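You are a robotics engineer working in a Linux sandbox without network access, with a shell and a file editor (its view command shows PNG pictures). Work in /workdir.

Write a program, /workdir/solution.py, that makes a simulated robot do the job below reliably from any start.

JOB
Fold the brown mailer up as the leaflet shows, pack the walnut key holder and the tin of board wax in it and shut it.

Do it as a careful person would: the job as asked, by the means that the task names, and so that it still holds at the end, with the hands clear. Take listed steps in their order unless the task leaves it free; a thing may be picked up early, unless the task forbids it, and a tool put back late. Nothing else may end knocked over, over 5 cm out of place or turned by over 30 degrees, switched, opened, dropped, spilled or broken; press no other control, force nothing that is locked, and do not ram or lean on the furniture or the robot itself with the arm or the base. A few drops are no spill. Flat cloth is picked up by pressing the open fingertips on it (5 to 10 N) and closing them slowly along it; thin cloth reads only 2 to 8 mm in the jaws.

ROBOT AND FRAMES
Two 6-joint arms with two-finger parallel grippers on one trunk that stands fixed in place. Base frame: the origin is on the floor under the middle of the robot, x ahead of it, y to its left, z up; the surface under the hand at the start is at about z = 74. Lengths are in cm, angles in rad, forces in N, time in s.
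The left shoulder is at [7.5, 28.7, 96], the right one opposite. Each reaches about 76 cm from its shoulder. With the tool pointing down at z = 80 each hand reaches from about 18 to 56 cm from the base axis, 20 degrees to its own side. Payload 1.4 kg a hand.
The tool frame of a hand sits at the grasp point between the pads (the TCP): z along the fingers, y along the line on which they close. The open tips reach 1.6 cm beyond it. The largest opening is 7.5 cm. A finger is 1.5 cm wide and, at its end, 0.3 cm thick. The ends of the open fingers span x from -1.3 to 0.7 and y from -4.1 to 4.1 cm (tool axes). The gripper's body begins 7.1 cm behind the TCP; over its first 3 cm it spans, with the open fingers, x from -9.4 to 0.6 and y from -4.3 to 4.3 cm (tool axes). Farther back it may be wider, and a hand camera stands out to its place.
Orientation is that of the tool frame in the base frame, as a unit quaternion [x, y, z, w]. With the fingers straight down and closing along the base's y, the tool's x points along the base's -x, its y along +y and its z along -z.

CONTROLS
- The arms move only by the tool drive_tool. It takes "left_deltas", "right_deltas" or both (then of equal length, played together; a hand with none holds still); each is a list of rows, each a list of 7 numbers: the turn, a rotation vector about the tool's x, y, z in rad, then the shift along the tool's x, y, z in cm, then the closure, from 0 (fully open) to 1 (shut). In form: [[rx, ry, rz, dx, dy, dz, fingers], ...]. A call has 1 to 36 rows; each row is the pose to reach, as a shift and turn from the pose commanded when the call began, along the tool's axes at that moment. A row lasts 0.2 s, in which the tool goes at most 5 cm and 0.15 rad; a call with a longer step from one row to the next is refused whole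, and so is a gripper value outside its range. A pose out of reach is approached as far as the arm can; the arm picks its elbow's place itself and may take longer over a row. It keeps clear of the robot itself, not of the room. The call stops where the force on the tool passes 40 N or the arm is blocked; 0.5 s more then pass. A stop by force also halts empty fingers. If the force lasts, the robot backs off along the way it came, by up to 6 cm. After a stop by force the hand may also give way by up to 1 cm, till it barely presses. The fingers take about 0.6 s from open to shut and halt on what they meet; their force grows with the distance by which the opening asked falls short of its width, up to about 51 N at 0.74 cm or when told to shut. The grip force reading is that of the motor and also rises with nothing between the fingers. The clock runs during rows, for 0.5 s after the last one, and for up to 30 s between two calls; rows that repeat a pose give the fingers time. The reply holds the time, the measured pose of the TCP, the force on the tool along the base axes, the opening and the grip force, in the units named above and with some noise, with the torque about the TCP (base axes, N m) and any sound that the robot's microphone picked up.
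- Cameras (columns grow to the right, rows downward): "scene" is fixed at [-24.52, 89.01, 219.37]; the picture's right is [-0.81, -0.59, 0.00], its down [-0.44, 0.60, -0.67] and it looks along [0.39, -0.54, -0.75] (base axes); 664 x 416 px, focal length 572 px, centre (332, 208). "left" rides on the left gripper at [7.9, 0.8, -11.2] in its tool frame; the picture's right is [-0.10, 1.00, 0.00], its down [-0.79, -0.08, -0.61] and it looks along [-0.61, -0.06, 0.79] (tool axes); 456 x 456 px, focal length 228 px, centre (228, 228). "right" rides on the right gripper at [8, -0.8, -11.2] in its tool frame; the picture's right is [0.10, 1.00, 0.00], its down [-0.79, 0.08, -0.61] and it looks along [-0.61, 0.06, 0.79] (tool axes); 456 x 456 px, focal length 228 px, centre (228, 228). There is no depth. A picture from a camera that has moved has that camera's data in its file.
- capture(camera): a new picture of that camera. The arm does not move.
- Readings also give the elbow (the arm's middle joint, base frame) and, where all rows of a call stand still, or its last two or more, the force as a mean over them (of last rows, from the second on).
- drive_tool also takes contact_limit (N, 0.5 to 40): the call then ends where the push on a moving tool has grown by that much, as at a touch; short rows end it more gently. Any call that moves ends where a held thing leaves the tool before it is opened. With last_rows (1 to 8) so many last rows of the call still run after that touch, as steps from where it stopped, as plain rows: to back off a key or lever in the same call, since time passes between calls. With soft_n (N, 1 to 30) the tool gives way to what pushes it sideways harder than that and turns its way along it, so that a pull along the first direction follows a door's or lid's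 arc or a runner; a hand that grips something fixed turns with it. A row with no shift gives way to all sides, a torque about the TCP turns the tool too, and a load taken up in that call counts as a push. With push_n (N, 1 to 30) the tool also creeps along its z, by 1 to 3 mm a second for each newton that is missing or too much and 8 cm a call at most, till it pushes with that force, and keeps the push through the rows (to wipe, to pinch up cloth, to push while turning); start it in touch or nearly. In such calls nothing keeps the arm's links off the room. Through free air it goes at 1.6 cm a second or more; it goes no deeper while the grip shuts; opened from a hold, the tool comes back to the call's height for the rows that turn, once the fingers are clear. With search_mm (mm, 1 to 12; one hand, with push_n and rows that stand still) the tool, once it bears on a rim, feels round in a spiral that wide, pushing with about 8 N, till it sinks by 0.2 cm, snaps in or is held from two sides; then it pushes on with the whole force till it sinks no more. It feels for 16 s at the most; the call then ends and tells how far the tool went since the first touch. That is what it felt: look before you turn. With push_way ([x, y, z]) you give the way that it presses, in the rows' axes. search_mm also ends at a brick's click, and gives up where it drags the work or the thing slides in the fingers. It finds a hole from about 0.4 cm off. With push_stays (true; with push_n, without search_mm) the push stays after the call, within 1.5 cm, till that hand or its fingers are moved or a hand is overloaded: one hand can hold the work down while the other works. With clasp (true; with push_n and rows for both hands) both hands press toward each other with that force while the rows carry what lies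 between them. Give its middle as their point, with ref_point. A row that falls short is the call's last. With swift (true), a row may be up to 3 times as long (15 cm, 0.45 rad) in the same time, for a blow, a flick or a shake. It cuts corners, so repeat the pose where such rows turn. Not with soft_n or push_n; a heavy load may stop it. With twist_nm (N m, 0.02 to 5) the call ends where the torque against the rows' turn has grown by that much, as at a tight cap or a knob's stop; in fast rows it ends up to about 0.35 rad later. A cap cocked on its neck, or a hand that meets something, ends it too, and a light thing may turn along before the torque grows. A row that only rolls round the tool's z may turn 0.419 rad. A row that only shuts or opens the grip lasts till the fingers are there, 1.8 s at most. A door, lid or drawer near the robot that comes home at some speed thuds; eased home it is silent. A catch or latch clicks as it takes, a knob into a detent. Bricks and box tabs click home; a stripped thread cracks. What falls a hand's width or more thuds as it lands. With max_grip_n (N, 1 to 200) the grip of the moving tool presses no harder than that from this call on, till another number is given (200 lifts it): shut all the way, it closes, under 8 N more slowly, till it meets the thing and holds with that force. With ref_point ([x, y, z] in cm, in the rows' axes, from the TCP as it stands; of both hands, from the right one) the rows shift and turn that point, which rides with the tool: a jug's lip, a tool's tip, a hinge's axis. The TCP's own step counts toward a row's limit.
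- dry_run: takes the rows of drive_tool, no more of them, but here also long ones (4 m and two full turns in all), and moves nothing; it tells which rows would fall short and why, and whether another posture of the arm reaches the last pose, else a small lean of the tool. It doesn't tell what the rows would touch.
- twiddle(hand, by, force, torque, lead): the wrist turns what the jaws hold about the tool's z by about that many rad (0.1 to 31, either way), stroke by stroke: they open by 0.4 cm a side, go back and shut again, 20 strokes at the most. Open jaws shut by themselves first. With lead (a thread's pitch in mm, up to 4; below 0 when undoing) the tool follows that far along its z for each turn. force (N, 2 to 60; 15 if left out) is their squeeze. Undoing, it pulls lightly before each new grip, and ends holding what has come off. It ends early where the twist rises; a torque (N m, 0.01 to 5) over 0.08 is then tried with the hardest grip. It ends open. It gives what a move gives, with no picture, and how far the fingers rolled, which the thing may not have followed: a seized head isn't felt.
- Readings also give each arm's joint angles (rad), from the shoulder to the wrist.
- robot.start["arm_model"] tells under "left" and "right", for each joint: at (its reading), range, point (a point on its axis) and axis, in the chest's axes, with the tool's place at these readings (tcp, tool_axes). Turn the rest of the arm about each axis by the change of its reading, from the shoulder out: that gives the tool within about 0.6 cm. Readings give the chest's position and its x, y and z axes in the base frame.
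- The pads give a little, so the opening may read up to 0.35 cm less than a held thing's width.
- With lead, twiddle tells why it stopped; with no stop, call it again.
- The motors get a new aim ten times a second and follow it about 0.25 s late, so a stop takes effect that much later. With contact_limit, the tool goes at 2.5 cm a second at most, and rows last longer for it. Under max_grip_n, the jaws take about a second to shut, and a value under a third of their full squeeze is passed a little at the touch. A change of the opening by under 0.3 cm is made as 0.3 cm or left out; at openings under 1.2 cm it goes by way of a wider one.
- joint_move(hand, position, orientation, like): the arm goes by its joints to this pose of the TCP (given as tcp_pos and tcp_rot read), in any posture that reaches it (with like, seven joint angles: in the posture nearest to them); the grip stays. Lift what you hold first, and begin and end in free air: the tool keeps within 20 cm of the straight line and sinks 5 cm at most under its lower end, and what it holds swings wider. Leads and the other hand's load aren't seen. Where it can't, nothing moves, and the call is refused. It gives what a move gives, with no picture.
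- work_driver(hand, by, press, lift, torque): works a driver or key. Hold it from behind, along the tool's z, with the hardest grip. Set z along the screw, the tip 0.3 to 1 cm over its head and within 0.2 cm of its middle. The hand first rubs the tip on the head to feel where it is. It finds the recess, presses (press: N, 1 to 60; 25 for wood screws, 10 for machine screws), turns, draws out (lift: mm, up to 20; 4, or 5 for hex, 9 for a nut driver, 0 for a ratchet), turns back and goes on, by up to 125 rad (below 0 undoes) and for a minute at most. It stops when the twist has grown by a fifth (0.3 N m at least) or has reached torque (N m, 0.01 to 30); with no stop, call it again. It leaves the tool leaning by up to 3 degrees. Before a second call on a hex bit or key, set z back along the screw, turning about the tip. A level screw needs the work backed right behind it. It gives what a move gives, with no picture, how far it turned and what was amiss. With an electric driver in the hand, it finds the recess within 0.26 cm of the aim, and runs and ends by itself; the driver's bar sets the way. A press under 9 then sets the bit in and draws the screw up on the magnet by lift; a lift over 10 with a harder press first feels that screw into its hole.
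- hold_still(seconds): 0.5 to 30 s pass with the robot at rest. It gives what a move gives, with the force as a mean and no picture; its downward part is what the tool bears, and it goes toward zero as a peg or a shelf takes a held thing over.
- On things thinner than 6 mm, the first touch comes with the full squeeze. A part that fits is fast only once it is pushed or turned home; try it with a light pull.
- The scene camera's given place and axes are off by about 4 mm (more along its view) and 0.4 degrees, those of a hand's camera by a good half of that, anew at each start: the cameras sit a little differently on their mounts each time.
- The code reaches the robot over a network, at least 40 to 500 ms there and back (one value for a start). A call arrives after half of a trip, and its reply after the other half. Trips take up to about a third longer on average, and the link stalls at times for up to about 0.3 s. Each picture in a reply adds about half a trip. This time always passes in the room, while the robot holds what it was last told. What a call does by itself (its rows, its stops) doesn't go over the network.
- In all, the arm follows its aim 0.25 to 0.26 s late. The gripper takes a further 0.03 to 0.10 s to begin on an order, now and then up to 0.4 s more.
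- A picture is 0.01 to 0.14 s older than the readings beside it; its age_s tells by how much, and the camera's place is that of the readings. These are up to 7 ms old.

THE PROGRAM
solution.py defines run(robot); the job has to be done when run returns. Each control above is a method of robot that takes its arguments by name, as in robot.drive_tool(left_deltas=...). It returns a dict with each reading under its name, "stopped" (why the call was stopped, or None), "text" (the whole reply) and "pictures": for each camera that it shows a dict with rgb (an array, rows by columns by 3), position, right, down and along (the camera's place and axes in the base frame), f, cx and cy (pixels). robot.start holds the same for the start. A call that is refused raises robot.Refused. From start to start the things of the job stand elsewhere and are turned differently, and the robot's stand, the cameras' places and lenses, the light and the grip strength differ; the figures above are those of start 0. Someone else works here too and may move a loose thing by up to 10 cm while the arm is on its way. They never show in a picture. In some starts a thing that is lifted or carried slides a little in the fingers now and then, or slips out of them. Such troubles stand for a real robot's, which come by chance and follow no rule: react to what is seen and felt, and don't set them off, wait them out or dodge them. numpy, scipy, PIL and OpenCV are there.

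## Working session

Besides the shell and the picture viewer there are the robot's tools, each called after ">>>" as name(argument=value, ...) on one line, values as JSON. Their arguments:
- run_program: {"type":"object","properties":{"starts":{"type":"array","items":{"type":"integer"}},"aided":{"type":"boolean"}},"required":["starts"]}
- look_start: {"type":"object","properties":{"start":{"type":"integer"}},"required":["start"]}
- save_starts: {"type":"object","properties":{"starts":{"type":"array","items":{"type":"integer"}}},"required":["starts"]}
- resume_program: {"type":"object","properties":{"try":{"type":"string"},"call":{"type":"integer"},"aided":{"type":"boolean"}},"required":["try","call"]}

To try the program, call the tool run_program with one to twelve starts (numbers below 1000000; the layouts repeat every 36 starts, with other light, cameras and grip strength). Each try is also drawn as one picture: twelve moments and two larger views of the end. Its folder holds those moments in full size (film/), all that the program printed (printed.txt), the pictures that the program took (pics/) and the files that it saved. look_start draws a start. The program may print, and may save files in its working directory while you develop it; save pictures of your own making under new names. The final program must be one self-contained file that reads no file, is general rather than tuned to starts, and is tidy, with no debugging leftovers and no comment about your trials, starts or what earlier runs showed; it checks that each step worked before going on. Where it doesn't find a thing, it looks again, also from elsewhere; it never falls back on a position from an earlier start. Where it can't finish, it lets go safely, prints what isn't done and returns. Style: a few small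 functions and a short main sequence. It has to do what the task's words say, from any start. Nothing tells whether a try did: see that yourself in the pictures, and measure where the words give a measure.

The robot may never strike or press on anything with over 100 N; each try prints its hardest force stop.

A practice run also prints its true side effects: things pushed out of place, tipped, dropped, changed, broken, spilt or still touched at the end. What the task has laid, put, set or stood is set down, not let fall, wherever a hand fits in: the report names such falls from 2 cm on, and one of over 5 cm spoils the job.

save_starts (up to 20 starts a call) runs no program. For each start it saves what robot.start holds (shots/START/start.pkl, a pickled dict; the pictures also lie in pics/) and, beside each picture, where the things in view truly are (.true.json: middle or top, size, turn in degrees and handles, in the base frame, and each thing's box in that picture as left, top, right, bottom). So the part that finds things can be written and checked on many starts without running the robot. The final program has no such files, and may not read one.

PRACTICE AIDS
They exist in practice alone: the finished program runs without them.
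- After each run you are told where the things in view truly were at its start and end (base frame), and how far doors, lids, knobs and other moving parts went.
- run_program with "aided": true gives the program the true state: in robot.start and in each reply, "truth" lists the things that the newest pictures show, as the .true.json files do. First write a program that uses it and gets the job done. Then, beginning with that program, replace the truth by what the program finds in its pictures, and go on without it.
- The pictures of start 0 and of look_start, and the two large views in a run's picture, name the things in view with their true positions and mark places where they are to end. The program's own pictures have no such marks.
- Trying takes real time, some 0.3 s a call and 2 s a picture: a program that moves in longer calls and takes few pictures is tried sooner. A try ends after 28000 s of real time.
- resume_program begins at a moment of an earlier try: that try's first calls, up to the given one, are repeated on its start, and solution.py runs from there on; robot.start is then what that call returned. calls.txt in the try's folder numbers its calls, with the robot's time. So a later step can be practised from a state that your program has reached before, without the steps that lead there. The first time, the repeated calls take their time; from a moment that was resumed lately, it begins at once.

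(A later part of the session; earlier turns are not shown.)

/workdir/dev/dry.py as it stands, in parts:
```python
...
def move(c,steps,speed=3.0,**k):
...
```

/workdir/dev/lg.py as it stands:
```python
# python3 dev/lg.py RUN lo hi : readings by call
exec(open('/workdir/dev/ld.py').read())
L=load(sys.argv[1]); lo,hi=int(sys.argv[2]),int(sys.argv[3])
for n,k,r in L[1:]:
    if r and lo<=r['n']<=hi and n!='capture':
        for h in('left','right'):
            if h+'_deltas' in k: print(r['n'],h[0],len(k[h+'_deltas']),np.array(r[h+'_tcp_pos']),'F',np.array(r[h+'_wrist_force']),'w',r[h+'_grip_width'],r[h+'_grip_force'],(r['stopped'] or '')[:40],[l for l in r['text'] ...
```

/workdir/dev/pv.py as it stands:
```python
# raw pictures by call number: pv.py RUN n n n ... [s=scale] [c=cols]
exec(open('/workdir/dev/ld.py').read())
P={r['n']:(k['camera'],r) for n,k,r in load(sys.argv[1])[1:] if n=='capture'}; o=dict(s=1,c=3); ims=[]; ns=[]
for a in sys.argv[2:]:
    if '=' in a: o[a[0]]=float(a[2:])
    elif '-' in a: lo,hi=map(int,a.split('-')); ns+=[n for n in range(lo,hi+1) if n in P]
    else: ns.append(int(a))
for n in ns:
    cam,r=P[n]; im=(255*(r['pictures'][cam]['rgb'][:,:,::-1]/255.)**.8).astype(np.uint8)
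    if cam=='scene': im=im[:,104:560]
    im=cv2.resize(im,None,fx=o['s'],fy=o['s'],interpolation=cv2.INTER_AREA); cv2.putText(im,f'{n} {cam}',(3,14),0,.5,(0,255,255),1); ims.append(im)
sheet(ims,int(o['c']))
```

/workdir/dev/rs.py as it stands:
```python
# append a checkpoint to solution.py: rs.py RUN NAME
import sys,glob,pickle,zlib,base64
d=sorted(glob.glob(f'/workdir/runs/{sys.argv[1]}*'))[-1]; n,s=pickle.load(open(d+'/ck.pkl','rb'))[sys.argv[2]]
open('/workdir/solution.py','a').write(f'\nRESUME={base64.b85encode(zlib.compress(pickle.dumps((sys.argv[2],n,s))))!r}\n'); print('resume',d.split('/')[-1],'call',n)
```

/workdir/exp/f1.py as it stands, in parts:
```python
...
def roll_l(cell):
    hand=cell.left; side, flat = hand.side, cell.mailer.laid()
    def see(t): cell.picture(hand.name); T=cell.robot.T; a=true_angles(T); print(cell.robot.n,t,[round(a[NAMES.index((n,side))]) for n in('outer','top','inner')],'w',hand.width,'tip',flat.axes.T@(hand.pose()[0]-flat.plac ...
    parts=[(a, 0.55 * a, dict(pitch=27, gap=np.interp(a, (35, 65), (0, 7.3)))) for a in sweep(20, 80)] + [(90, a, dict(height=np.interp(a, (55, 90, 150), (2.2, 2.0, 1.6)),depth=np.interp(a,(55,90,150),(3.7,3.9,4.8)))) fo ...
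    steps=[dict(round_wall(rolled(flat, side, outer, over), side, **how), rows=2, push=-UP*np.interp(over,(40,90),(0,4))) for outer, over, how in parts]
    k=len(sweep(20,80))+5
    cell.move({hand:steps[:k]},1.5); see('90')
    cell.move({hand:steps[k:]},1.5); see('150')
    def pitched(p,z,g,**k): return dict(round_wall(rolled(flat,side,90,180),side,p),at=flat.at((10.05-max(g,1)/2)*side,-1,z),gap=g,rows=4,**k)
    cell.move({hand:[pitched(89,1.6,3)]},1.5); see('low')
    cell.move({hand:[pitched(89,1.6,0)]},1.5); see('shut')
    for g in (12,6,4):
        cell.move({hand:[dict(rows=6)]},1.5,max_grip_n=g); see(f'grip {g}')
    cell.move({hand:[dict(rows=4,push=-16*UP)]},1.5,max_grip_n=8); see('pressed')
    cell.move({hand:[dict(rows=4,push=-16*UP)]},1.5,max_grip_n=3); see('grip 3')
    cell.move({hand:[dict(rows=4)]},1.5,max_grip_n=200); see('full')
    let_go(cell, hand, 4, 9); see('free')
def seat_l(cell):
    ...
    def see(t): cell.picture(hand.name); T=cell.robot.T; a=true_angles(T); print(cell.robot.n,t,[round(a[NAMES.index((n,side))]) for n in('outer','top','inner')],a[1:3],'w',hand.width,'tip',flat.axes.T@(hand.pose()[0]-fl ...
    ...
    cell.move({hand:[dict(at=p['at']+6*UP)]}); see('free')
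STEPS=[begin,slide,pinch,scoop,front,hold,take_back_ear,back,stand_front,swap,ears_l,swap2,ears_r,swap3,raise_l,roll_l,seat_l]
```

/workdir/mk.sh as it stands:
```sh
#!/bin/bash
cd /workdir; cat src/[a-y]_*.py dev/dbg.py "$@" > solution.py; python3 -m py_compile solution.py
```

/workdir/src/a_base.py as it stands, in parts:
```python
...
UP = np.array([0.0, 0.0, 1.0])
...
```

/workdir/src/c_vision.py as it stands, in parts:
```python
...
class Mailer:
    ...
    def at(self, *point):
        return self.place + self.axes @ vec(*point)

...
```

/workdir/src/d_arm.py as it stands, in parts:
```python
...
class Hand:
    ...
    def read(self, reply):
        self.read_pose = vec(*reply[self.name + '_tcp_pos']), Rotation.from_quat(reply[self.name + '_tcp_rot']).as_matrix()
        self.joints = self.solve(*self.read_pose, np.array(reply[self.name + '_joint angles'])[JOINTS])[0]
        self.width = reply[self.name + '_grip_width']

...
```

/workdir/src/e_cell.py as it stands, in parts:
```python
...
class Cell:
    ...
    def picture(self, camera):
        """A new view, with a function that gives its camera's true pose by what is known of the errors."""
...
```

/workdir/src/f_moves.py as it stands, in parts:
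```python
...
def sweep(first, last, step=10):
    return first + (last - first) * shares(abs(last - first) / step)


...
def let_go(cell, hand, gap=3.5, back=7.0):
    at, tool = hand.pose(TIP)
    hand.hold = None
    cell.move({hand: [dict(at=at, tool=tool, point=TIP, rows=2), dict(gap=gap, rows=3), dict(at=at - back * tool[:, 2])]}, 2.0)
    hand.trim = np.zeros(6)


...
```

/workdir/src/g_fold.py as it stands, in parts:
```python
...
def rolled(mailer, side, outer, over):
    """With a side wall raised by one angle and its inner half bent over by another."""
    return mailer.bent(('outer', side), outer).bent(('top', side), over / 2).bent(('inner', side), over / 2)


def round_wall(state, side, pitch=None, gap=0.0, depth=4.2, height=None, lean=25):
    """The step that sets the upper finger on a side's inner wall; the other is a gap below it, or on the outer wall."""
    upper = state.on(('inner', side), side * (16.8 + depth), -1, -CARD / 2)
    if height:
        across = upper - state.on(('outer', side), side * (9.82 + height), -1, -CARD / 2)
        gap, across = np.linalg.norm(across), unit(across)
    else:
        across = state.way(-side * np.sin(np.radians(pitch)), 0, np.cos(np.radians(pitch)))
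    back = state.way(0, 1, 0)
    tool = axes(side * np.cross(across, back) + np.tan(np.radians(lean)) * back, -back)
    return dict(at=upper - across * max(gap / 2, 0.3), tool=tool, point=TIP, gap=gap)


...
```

>>> resume_program(try="057_start9", call=217, aided=true)

```text
start 9: the program ran to its end; ended at 406 s after 13 calls; force stops 0; side effects: order box right back ear is still touched; picture: runs/058_start9/film.png
truly, at the start (base frame, cm): brown mailer middle [44.8, 1.3, 74.1], turned -76.0 degrees; walnut key holder middle [42.8, 35.0, 74.9], turned 156.0 degrees; brown mailer inside top [45.2, 1.4, 74.3], turned -76.0 degrees; tin of board wax middle [42.3, -29.7, 74.9], turned 151.0 degrees; brown mailer left front ear middle [33.3, 10.9, 74.1], turned to -0.0 degrees (shut 90.0, open 0.0); brown mailer right front ear middle [39.1, -12.6, 74.1], turned to -0.0 degrees (shut 90.0, open 0.0); brown mailer left outer wall middle [41.7, 13.9, 74.1], turned to -0.0 degrees (shut 90.0, open 0.0); brown mailer left wall top middle [40.9, 17.3, 74.1], turned to 0.0 degrees (shut 90.0, open 0.0); brown mailer left inner wall middle [40.1, 20.6, 74.1], turned to 0.0 degrees (shut 90.0, open 0.0); brown mailer front wall middle [36.1, -0.9, 74.1], turned to 0.0 degrees (shut 90.0, open 0.0); brown mailer right outer wall middle [48.0, -11.3, 74.1], turned to -0.0 degrees (shut 90.0, open 0.0); brown mailer right wall top middle [48.8, -14.7, 74.1], turned to 0.0 degrees (shut 90.0, open 0.0); brown mailer left back ear middle [50.6, 15.2, 74.1], turned to 0.0 degrees (shut 90.0, open 0.0); brown mailer right inner wall middle [49.6, -18.1, 74.1], turned to 0.0 degrees (shut 90.0, open 0.0); brown mailer back wall middle [53.6,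 3.5, 74.1], turned to -0.0 degrees (shut 90.0, open 0.0); brown mailer right back ear middle [56.4, -8.3, 74.1], turned to 0.0 degrees (shut 90.0, open 0.0)
truly, at the end (base frame, cm): brown mailer middle [42.8, 2.3, 74.1], turned -87.0 degrees; walnut key holder middle [42.8, 35.0, 74.9], turned 156.0 degrees; brown mailer inside top [43.2, 2.3, 74.3], turned -87.0 degrees; tin of board wax middle [42.3, -29.7, 74.9], turned 151.0 degrees; brown mailer right back ear middle [46.5, -7.1, 77.1], turned to 88.1 degrees (shut 90.0, open 0.0); brown mailer right front ear middle [39.8, -8.0, 77.2], turned to 76.7 degrees (shut 90.0, open 0.0); brown mailer right outer wall middle [43.4, -10.7, 74.2], turned to 0.5 degrees (shut 90.0, open 0.0); brown mailer left wall top middle [42.3, 11.8, 80.4], turned to 93.8 degrees (shut 90.0, open 0.0); brown mailer left lid wing middle [48.0, 13.6, 86.3], turned to -1.1 degrees (shut 90.0, open 0.0); brown mailer right wall top middle [43.6, -14.2, 74.2], turned to 0.1 degrees (shut 90.0, open 0.0); brown mailer right lid wing middle [49.0, -8.5, 86.3], turned to 0.1 degrees (shut 90.0, open 0.0); brown mailer left inner wall middle [42.3, 11.4, 77.3], turned to 85.6 degrees (shut 90.0, open 0.0); brown mailer left outer wall middle [42.3, 12.1, 77.3], turned to 89.6 degrees (shut 90.0, open 0.0); brown mailer left front ear middle [38.9, 11.6, 77.3], turned to 89.5 degrees (shut 90.0, open 0.0); brown mailer back wall middle [48.6, 2.6, 77.3], turned to 91.2 degrees (shut 90.0, open 0.0); brown mailer right inner wall middle [43.8, -17.6, 74.2], turned to -0.1 degrees (shut 90.0, open 0.0)
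truly, parts that move: brown mailer left front ear turns from 90 (shut) to 0 (open) degrees: -0 at the start, -0 to 90.1 on the way, 89.5 at the end; brown mailer right front ear turns from 90 (shut) to 0 (open) degrees: -0 at the start, -0 to 76.8 on the way, 76.7 at the end; brown mailer left outer wall turns from 90 (shut) to 0 (open) degrees: -0 at the start, -0 to 90.4 on the way, 89.6 at the end; brown mailer left wall top turns from 90 (shut) to 0 (open) degrees: 0 at the start, 0 to 94.8 on the way, 93.8 at the end; brown mailer left inner wall turns from 90 (shut) to 0 (open) degrees: 0 at the start, 0 to 111 on the way, 85.6 at the end; brown mailer front wall turns from 90 (shut) to 0 (open) degrees: 0 at the start, 0 to 88.1 on the way, 88.1 at the end; brown mailer right outer wall turns from 90 (shut) to 0 (open) degrees: -0 at the start, -0 to 0.8 on the way, 0.5 at the end; brown mailer right wall top turns from 90 (shut) to 0 (open) degrees: 0 at the start, 0 to 0.1 on the way, 0.1 at the end
[219] looked: [42.6  2.3  0.3] -88 t0 true [43.   1.9  0.1] -88 t0 q[201  24] front=88/84 back=92/91 Rfe=77/77 Rbe=88/88 Lfe=76/90 Lbe=83/90 Lo=90/90 Lt=90/72 Li=91/107
222 4 [90, 78, 101] [84.3 91.2] w 0.0 tip [-8.01 -1.73  6.28] F [ 1.3   1.83 -4.21]
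   SOUND 223 heard: click, click
224 8 [90, 80, 99] [84.3 91.2] w 0.0 tip [-8.   -1.66  6.31] F [ 1.28  1.7  -8.48]
226 14 [90, 80, 99] [84.3 91.2] w 0.0 tip [-7.88 -1.75  6.36] F [  0.42   1.39 -14.09]
228 22 [90, 95, 99] [88.1 91.2] w 0.0 tip [-7.97 -1.83  6.12] F [  0.18   1.06 -21.59]
230 free [90, 94, 86] [88.1 91.2] w 0.0 tip [-8.05 -0.96 12.03] F [-0.86 -0.29  1.64]
[230] == seat_l: [42.6  2.3  0.3] -88 t0 true [42.8  2.3  0.1] -87 t0 q[201  24] front=88/88 back=92/91 Rfe=77/77 Rbe=88/88 Lfe=76/90 Lbe=83/90 Lo=90/90 Lt=90/94 Li=91/86
```

```bash
cd /workdir && python3 - <<'E'
g=open('src/g_fold.py').read()
g=g.replace("height=None, lean=25):","height=None, lean=25, v=-1):").replace("(16.8 + depth), -1,","(16.8 + depth), v,").replace("(9.82 + height), -1,","(9.82 + height), v,")
open('src/g_fold.py','w').write(g)
x=open('exp/f1.py').read()
a,b=x.index("    parts=[(a, 0.55"),x.index("    let_go(cell, hand, 4, 9); see")
x=x[:a]+"""    parts=[(a, 0.55 * a, dict(pitch=27, gap=np.interp(a, (35, 65), (0, 7.3)),v=np.interp(a,(20,70),(-1,2)),lean=np.interp(a,(40,90),(25,40)))) for a in sweep(20, 80)] + [(90, a, dict(v=2,lean=np.interp(a,(55,150),(40,42)),height=np.interp(a, (55, 90, 150), (2.2, 2.0, 2)),depth=np.interp(a,(55,90,150),(3.7,3.9,4.5)))) for a in sweep(45, 150)]
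    steps=[dict(round_wall(rolled(flat, side, outer, over), side, **how), rows=2, push=-UP*np.interp(over,(40,90),(0,4))) for outer, over, how in parts]
    k=len(sweep(20,80))+5
    cell.move({hand:steps[:k]},1.5); see('90')
    cell.move({hand:steps[k:]},1.5); see('150')
    def pitched(p,z,g,**k): return dict(round_wall(rolled(flat,side,90,180),side,p,lean=45),at=flat.at((10.05-max(g,1)/2)*side,2,z),gap=g,rows=4,**k)
    cell.move({hand:[pitched(89,1.7,3)]},1.5); see('low')
    cell.move({hand:[pitched(89,1.7,0)]},1.5); see('shut')
    cell.move({hand:[dict(rows=4)]},1.5,max_grip_n=3); see('grip 3')
    for f in (8,16,24):
        cell.move({hand:[pitched(89,.9,0,push=-f*UP)]},1.5); see(f'pressed {f}')
    cell.picture('right');cell.picture('scene')
    cell.move({hand:[dict(rows=4,gap=3)]},1.5,max_grip_n=200); see('open')
"""+x[b:]
x=x.replace("roll_l,seat_l]","roll_l]")
open('exp/f1.py','w').write(x)
E
./mk.sh exp/f1.py; python3 dev/rs.py 053 raise_l; python3 dev/dry.py 9 | grep '!!\|STUCK\|Error'
```

```text
resume 053_start9 call 194
   !! l card -0.7 fing:Li roll_l:1162
   !! l card -0.6 fing:Lfe roll_l:1165
   !! l card -0.8 fing:Lfe roll_l:1166
   !! l card -0.8 fing:Lfe roll_l:1167
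   !! l card -0.9 fing:Lfe roll_l:1169
```

>>> resume_program(try="053_start9", call=194, aided=true)

```text
start 9: the program ran to its end; ended at 382 s after 18 calls; force stops 0; side effects: order box right back ear is still touched; order box left side is still touched; order box left inner is still touched; order box left roll is still touched; picture: runs/059_start9/film.png
truly, at the start (base frame, cm): brown mailer middle [44.8, 1.3, 74.1], turned -76.0 degrees; walnut key holder middle [42.8, 35.0, 74.9], turned 156.0 degrees; brown mailer inside top [45.2, 1.4, 74.3], turned -76.0 degrees; tin of board wax middle [42.3, -29.7, 74.9], turned 151.0 degrees; brown mailer left front ear middle [33.3, 10.9, 74.1], turned to -0.0 degrees (shut 90.0, open 0.0); brown mailer right front ear middle [39.1, -12.6, 74.1], turned to -0.0 degrees (shut 90.0, open 0.0); brown mailer left outer wall middle [41.7, 13.9, 74.1], turned to -0.0 degrees (shut 90.0, open 0.0); brown mailer left wall top middle [40.9, 17.3, 74.1], turned to 0.0 degrees (shut 90.0, open 0.0); brown mailer left inner wall middle [40.1, 20.6, 74.1], turned to 0.0 degrees (shut 90.0, open 0.0); brown mailer front wall middle [36.1, -0.9, 74.1], turned to 0.0 degrees (shut 90.0, open 0.0); brown mailer right outer wall middle [48.0, -11.3, 74.1], turned to -0.0 degrees (shut 90.0, open 0.0); brown mailer right wall top middle [48.8, -14.7, 74.1], turned to 0.0 degrees (shut 90.0, open 0.0); brown mailer left back ear middle [50.6, 15.2, 74.1], turned to 0.0 degrees (shut 90.0, open 0.0); brown mailer right inner wall middle [49.6, -18.1, 74.1], turned to 0.0 degrees (shut 90.0, open 0.0); brown mailer back wall middle [53.6, 3.5, 74.1], turned to -0.0 degrees (shut 90.0, open 0.0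); brown mailer right back ear middle [56.4, -8.3, 74.1], turned to 0.0 degrees (shut 90.0, open 0.0)
truly, at the end (base frame, cm): brown mailer middle [43.6, 2.1, 74.3], turned -89.0 degrees; walnut key holder middle [42.8, 35.0, 74.9], turned 156.0 degrees; tin of board wax middle [42.3, -29.7, 74.9], turned 151.0 degrees; brown mailer left outer wall middle [43.4, 12.0, 77.4], turned to 89.6 degrees (shut 90.0, open 0.0); brown mailer left front ear middle [40.1, 11.6, 77.3], turned to 89.5 degrees (shut 90.0, open 0.0); brown mailer left wall top middle [43.4, 11.7, 80.6], turned to 84.1 degrees (shut 90.0, open 0.0); brown mailer right front ear middle [40.2, -8.0, 77.3], turned to 76.8 degrees (shut 90.0, open 0.0); brown mailer right outer wall middle [43.7, -10.9, 74.3], turned to 0.4 degrees (shut 90.0, open 0.0); brown mailer right wall top middle [43.7, -14.4, 74.4], turned to 0.1 degrees (shut 90.0, open 0.0); brown mailer right lid wing middle [49.3, -8.8, 86.5], turned to 0.1 degrees (shut 90.0, open 0.0); brown mailer right inner wall middle [43.8, -17.8, 74.4], turned to -0.1 degrees (shut 90.0, open 0.0); brown mailer front wall middle [37.5, 2.1, 77.3], turned to 88.1 degrees (shut 90.0, open 0.0); brown mailer left lid wing middle [49.1, 13.2, 86.5], turned to -1.3 degrees (shut 90.0, open 0.0); brown mailer lid middle [49.2, 2.2, 86.4], turned to -1.1 degrees (shut 90.0, open 0.0); brown mailer tuck flap middle [49.0, 2.2, 95.0], turned to 0.3 degrees (shut 90.0, open 0.0)
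truly, parts that move: brown mailer left front ear turns from 90 (shut) to 0 (open) degrees: -0 at the start, -0 to 90 on the way, 89.5 at the end; brown mailer right front ear turns from 90 (shut) to 0 (open) degrees: -0 at the start, -0 to 76.8 on the way, 76.8 at the end; brown mailer left outer wall turns from 90 (shut) to 0 (open) degrees: -0 at the start, -0 to 90.4 on the way, 89.6 at the end; brown mailer left wall top turns from 90 (shut) to 0 (open) degrees: 0 at the start, 0 to 98.3 on the way, 84.1 at the end; brown mailer left inner wall turns from 90 (shut) to 0 (open) degrees: 0 at the start, 0 to 56.4 on the way, 56.4 at the end; brown mailer front wall turns from 90 (shut) to 0 (open) degrees: 0 at the start, 0 to 88.1 on the way, 88.1 at the end; brown mailer right outer wall turns from 90 (shut) to 0 (open) degrees: -0 at the start, -0 to 0.8 on the way, 0.4 at the end; brown mailer right wall top turns from 90 (shut) to 0 (open) degrees: 0 at the start, 0 to 0.1 on the way, 0.1 at the end
196 90 [90, 86, 13] w 6.6 tip [-8.21  2.24  3.91] F [ 2.    1.13 -4.97] [43.2, 2.2, 74.1] -90.0
198 150 [90, 98, 13] w 3.23 tip [-8.23  1.34  1.69] F [-1.26 -0.44 -2.32] [43.1, 2.2, 74.1] -89.0
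200 low [90, 98, 13] w 2.92 tip [-8.36  1.57  1.5 ] F [-0.82 -0.1   0.87] [43.2, 2.2, 74.1] -89.0
202 shut [90, 69, 13] w 0.85 tip [-9.37  1.79  1.58] F [-0.34  0.05  0.94] [43.3, 2.1, 74.1] -90.0
204 grip 3 [90, 69, 13] w 0.92 tip [-9.31  1.76  1.58] F [-0.14  1.03 -0.33] [43.3, 2.1, 74.1] -90.0
206 pressed 8 [90, 80, 13] w 0.95 tip [-9.22  1.91  1.35] F [  0.88   4.88 -13.57] [43.3, 2.1, 74.1] -90.0
208 pressed 16 [90, 81, 13] w 0.95 tip [-9.17  1.95  1.33] F [  0.89   4.69 -21.27] [43.3, 2.1, 74.1] -90.0
STUCK stopped in row 6 (left hand): the arm was blocked; the commanded pose is now the measured one ['roll_l:1169', 'move:560']
[212] end: [42.6  2.6  0.3] -88 t0 true [43.6  2.1  0.3] -89 t1 q[131   7] front=88/88 back=92/91 Rfe=77/77 Rbe=88/87 Lfe=76/90 Lbe=83/90 Lo=16/90 Lt=10/84 Li=8/13
```

```bash
cd /workdir && python3 dev/pv.py 059 202 208 210 211 c=4 s=.85; python3 dev/lg.py 059 200 210
```

```text
201 l 6 [43.33 11.3  77.41] F [ 1.  -3.4  0.7] w 0.85 52.1  []
203 l 6 [43.31 11.24 77.41] F [ 0.4 -0.9 -1.4] w 0.92 6.4  []
205 l 6 [43.13 11.29 76.81] F [ 0.8 -1.2 12.2] w 0.95 4.5  []
207 l 6 [42.88 11.38 76.53] F [-1.4 -0.6 21.8] w 0.95 4.5  []
209 l 6 [43.48 11.21 77.05] F [ 0.3 -0.7  2.5] w 0.95 5.1 stopped in row 6 (left hand): the arm wa []
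```

View /workdir/view/a.png

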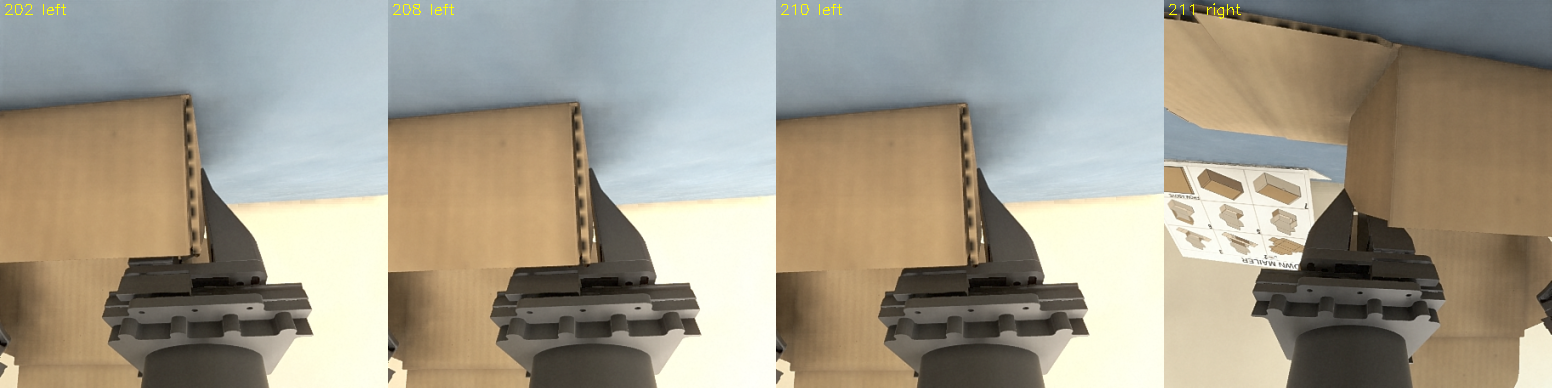

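```bash
cd /workdir; wc -l src/*.py exp/f1.py dev/*.py; cat src/a_base.py src/b_model.py
```

```text
    52 src/a_base.py
    94 src/b_model.py
   204 src/c_vision.py
   177 src/d_arm.py
   157 src/e_cell.py
   165 src/f_moves.py
   216 src/g_fold.py
    50 exp/f1.py
    13 dev/an1.py
    26 dev/an2.py
    16 dev/an3.py
    24 dev/cfit.py
    34 dev/cfit2.py
    10 dev/coll.py
    67 dev/dbg.py
    41 dev/dry.py
    12 dev/fv.py
    16 dev/geo.py
    19 dev/griprect.py
    50 dev/hull.py
    28 dev/kin.py
    32 dev/ld.py
     4 dev/leaf.py
     7 dev/lg.py
    65 dev/lib0.py
    53 dev/lib1.py
    10 dev/mont.py
    23 dev/mp.py
    27 dev/opt.py
    12 dev/pv.py
    26 dev/rect.py
    21 dev/rmap.py
    12 dev/rp.py
     4 dev/rs.py
    15 dev/s1.py
     7 dev/s2.py
    15 dev/s3.py
     7 dev/s4.py
     7 dev/s5.py
     6 dev/s6.py
     7 dev/s7.py
     8 dev/summ.py
    15 dev/t1.py
    16 dev/t10.py
    28 dev/t2.py
    20 dev/t3.py
    18 dev/t4.py
    10 dev/t5.py
    44 dev/t6.py
    13 dev/t7.py
    14 dev/t8.py
    19 dev/t9.py
    11 dev/top.py
    20 dev/tr.py
    17 dev/trk.py
  2084 total
import copy
import re

import cv2
import numpy as np
from scipy.spatial.transform import Rotation

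TABLE = 74.0
CARD = 0.3
UP = np.array([0.0, 0.0, 1.0])


def vec(*v):
    return np.array(v, float)


def unit(v):
    v = np.asarray(v, float)
    return v / np.linalg.norm(v)


def skew(a):
    return np.array([[0, -a[2], a[1]], [a[2], 0, -a[0]], [-a[1], a[0], 0]])


def rot(rotvec):
    return cv2.Rodrigues(np.asarray(rotvec, float))[0]


def rotvec(matrix):
    return Rotation.from_matrix(matrix).as_rotvec()


def turn(axis, degrees):
    return rot(unit(axis) * np.radians(degrees))


def axes(z, x):
    """The orientation with this z axis and an x axis as near to x as can be."""
    z = unit(z)
    x = unit(np.asarray(x, float) - z * np.dot(x, z))
    return np.column_stack([x, np.cross(z, x), z])


def bearing(azimuth, elevation=0.0):
    return turn(UP, azimuth) @ turn((0, -1, 0), elevation)[:, 0]


def wrapped(degrees):
    return (degrees + 180) % 360 - 180


# The mailer, laid flat: u to the right, v toward the lid, from the middle of its floor.
def both_sides(half):
    return half + [(-u, v) for u, v in half[::-1]]


def flat_panels():
    """name: (parent, a point of the crease, the way from the crease into the panel, outline)"""
    notch = [(np.sin(a), -12.2 + np.cos(a)) for a in np.radians([15, 45, 70, 90])]
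    panels = {
        'floor': (None, None, None, both_sides([(9.82, -5.9), (9.82, 5.9)])),
        'front': ('floor', (0, -5.9), (0, -1), both_sides(notch + [(9.48, -12.2), (9.48, -5.9)])),
        'back': ('floor', (0, 5.9), (0, 1), both_sides([(9.48, 5.9), (9.48, 12.19)])),
        'lid': ('back', (0, 12.19), (0, 1), both_sides([(8.68, 12.19), (8.68, 23.64)])),
        'tuck': ('lid', (0, 23.64), (0, 1), both_sides([(8.33, 23.64), (8.33, 27.4), (7.65, 28.7), (6.3, 29.25)])),
    }
    ear = [(9.48, 6.25), (14.6, 6.25), (15.0, 6.65), (15.0, 10.45), (12.5, 11.77), (9.48, 12.0)]
    tabs = [(22.9, -4), (23.15, -4), (23.15, -2), (22.9, -2), (22.9, 2), (23.15, 2), (23.15, 4), (22.9, 4)]
    sided = {
        'front ear': ('front', 9.48, [(u, -v) for u, v in ear]),
        'back ear': ('back', 9.48, ear),
        'outer': ('floor', 9.82, [(9.82, -6.03), (16.13, -6.03), (16.13, 6.03), (9.82, 6.03)]),
        'top': ('outer', 16.13, [(16.13, -5.6), (16.8, -5.6), (16.8, 5.6), (16.13, 5.6)]),
        'inner': ('top', 16.8, [(16.8, -5.6), (22.9, -5.35)] + tabs + [(22.9, 5.35), (16.8, 5.6)]),
        'wing': ('lid', 8.68, [(8.68, 12.35), (10.6, 13.1), (12.6, 14.85), (14.15, 17.2), (14.15, 20.95), (8.68, 22.95)]),
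    }
    for side in (1, -1):
        for name, (parent, crease, outline) in sided.items():
            parent = parent if parent in panels else (parent, side)
            panels[name, side] = (parent, (side * crease, 0), (side, 0), [(side * u, v) for u, v in outline])
    return panels


PANELS = flat_panels()
NAMES = list(PANELS)
SLOTS = [[(s * u, c + v) for u, v in ((8.97, -1.2), (8.97, 1.2), (9.33, 1.2), (9.33, -1.2))] for s in (1, -1) for c in (3, -3)]
GRID, GRID_CORNER = 20, vec(-25, -14)


def panel_map():
    grid = np.full((45 * GRID, 50 * GRID), -1, np.int32)
    for index, outline in [(i, p[3]) for i, p in enumerate(PANELS.values())] + [(-1, s) for s in SLOTS]:
        cv2.fillPoly(grid, [np.int32((outline - GRID_CORNER) * GRID * 16)], index, shift=4)
    return grid


PANEL_MAP = panel_map()


def panel_at(flat):
    cell = np.clip(np.round((flat[..., :2] - GRID_CORNER) * GRID), 0, vec(*PANEL_MAP.shape[::-1]) - 1).astype(int)
    return PANEL_MAP[cell[..., 1], cell[..., 0]]


def edge_samples(step=0.4):
    """Points along all panels' outlines: panel, flat place, outward normal, and whether on a crease."""
    rows = []
    for index, outline in [(i, p[3]) for i, p in enumerate(PANELS.values())] + [(0, s) for s in SLOTS]:
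        for a, b in zip(np.array(outline), np.roll(outline, -1, 0)):
            count = int(np.linalg.norm(b - a) / step)
            for k in range(count):
                point, normal = a + (b - a) * (k + 0.5) / count, unit(b - a)[::-1] * (1, -1)
                if panel_at(point + 0.1 * normal) == index:
                    normal = -normal
                beyond = panel_at(point + 0.1 * normal)
                if beyond < index:
                    rows.append((index, *point, 0, *normal, 0, beyond >= 0))
    rows = np.array(rows)
    return rows[:, 0].astype(int), rows[:, 1:4], rows[:, 4:7], rows[:, 7] > 0


EDGE_PANEL, EDGE_POINT, EDGE_NORMAL, EDGE_CREASE = edge_samples()


def panel_poses(angles):
    """Each panel's turn and shift from flat, in the floor's frame, at these crease angles (degrees)."""
    turns, shifts = [np.eye(3)], [np.zeros(3)]
    for (parent, point, way, _), angle in list(zip(PANELS.values(), angles))[1:]:
        i, point, bend = NAMES.index(parent), vec(*point, 0), turn(np.cross(vec(*way, 0), UP), angle)
        turns.append(turns[i] @ bend)
        shifts.append(shifts[i] + turns[i] @ (point - bend @ point))
    return np.array(turns), np.array(shifts)


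def first_hit(poses, eye, rays):
    """The panel that each ray meets first (-1: none), and how many ray lengths away."""
    turns, shifts = poses
    origin = np.einsum('pji,pj->pi', turns, eye - shifts)[:, None]
    way = np.einsum('pji,nj->pni', turns, rays)
    reach = -origin[..., 2] / np.where(np.abs(way[..., 2]) < 1e-9, 1e-9, way[..., 2])
    hit = (panel_at(origin + way * reach[..., None]) == np.arange(len(turns))[:, None]) & (reach > 0)
    reach = np.where(hit, reach, np.inf)
    return np.where(hit.any(0), reach.argmin(0), -1), reach.min(0)
```

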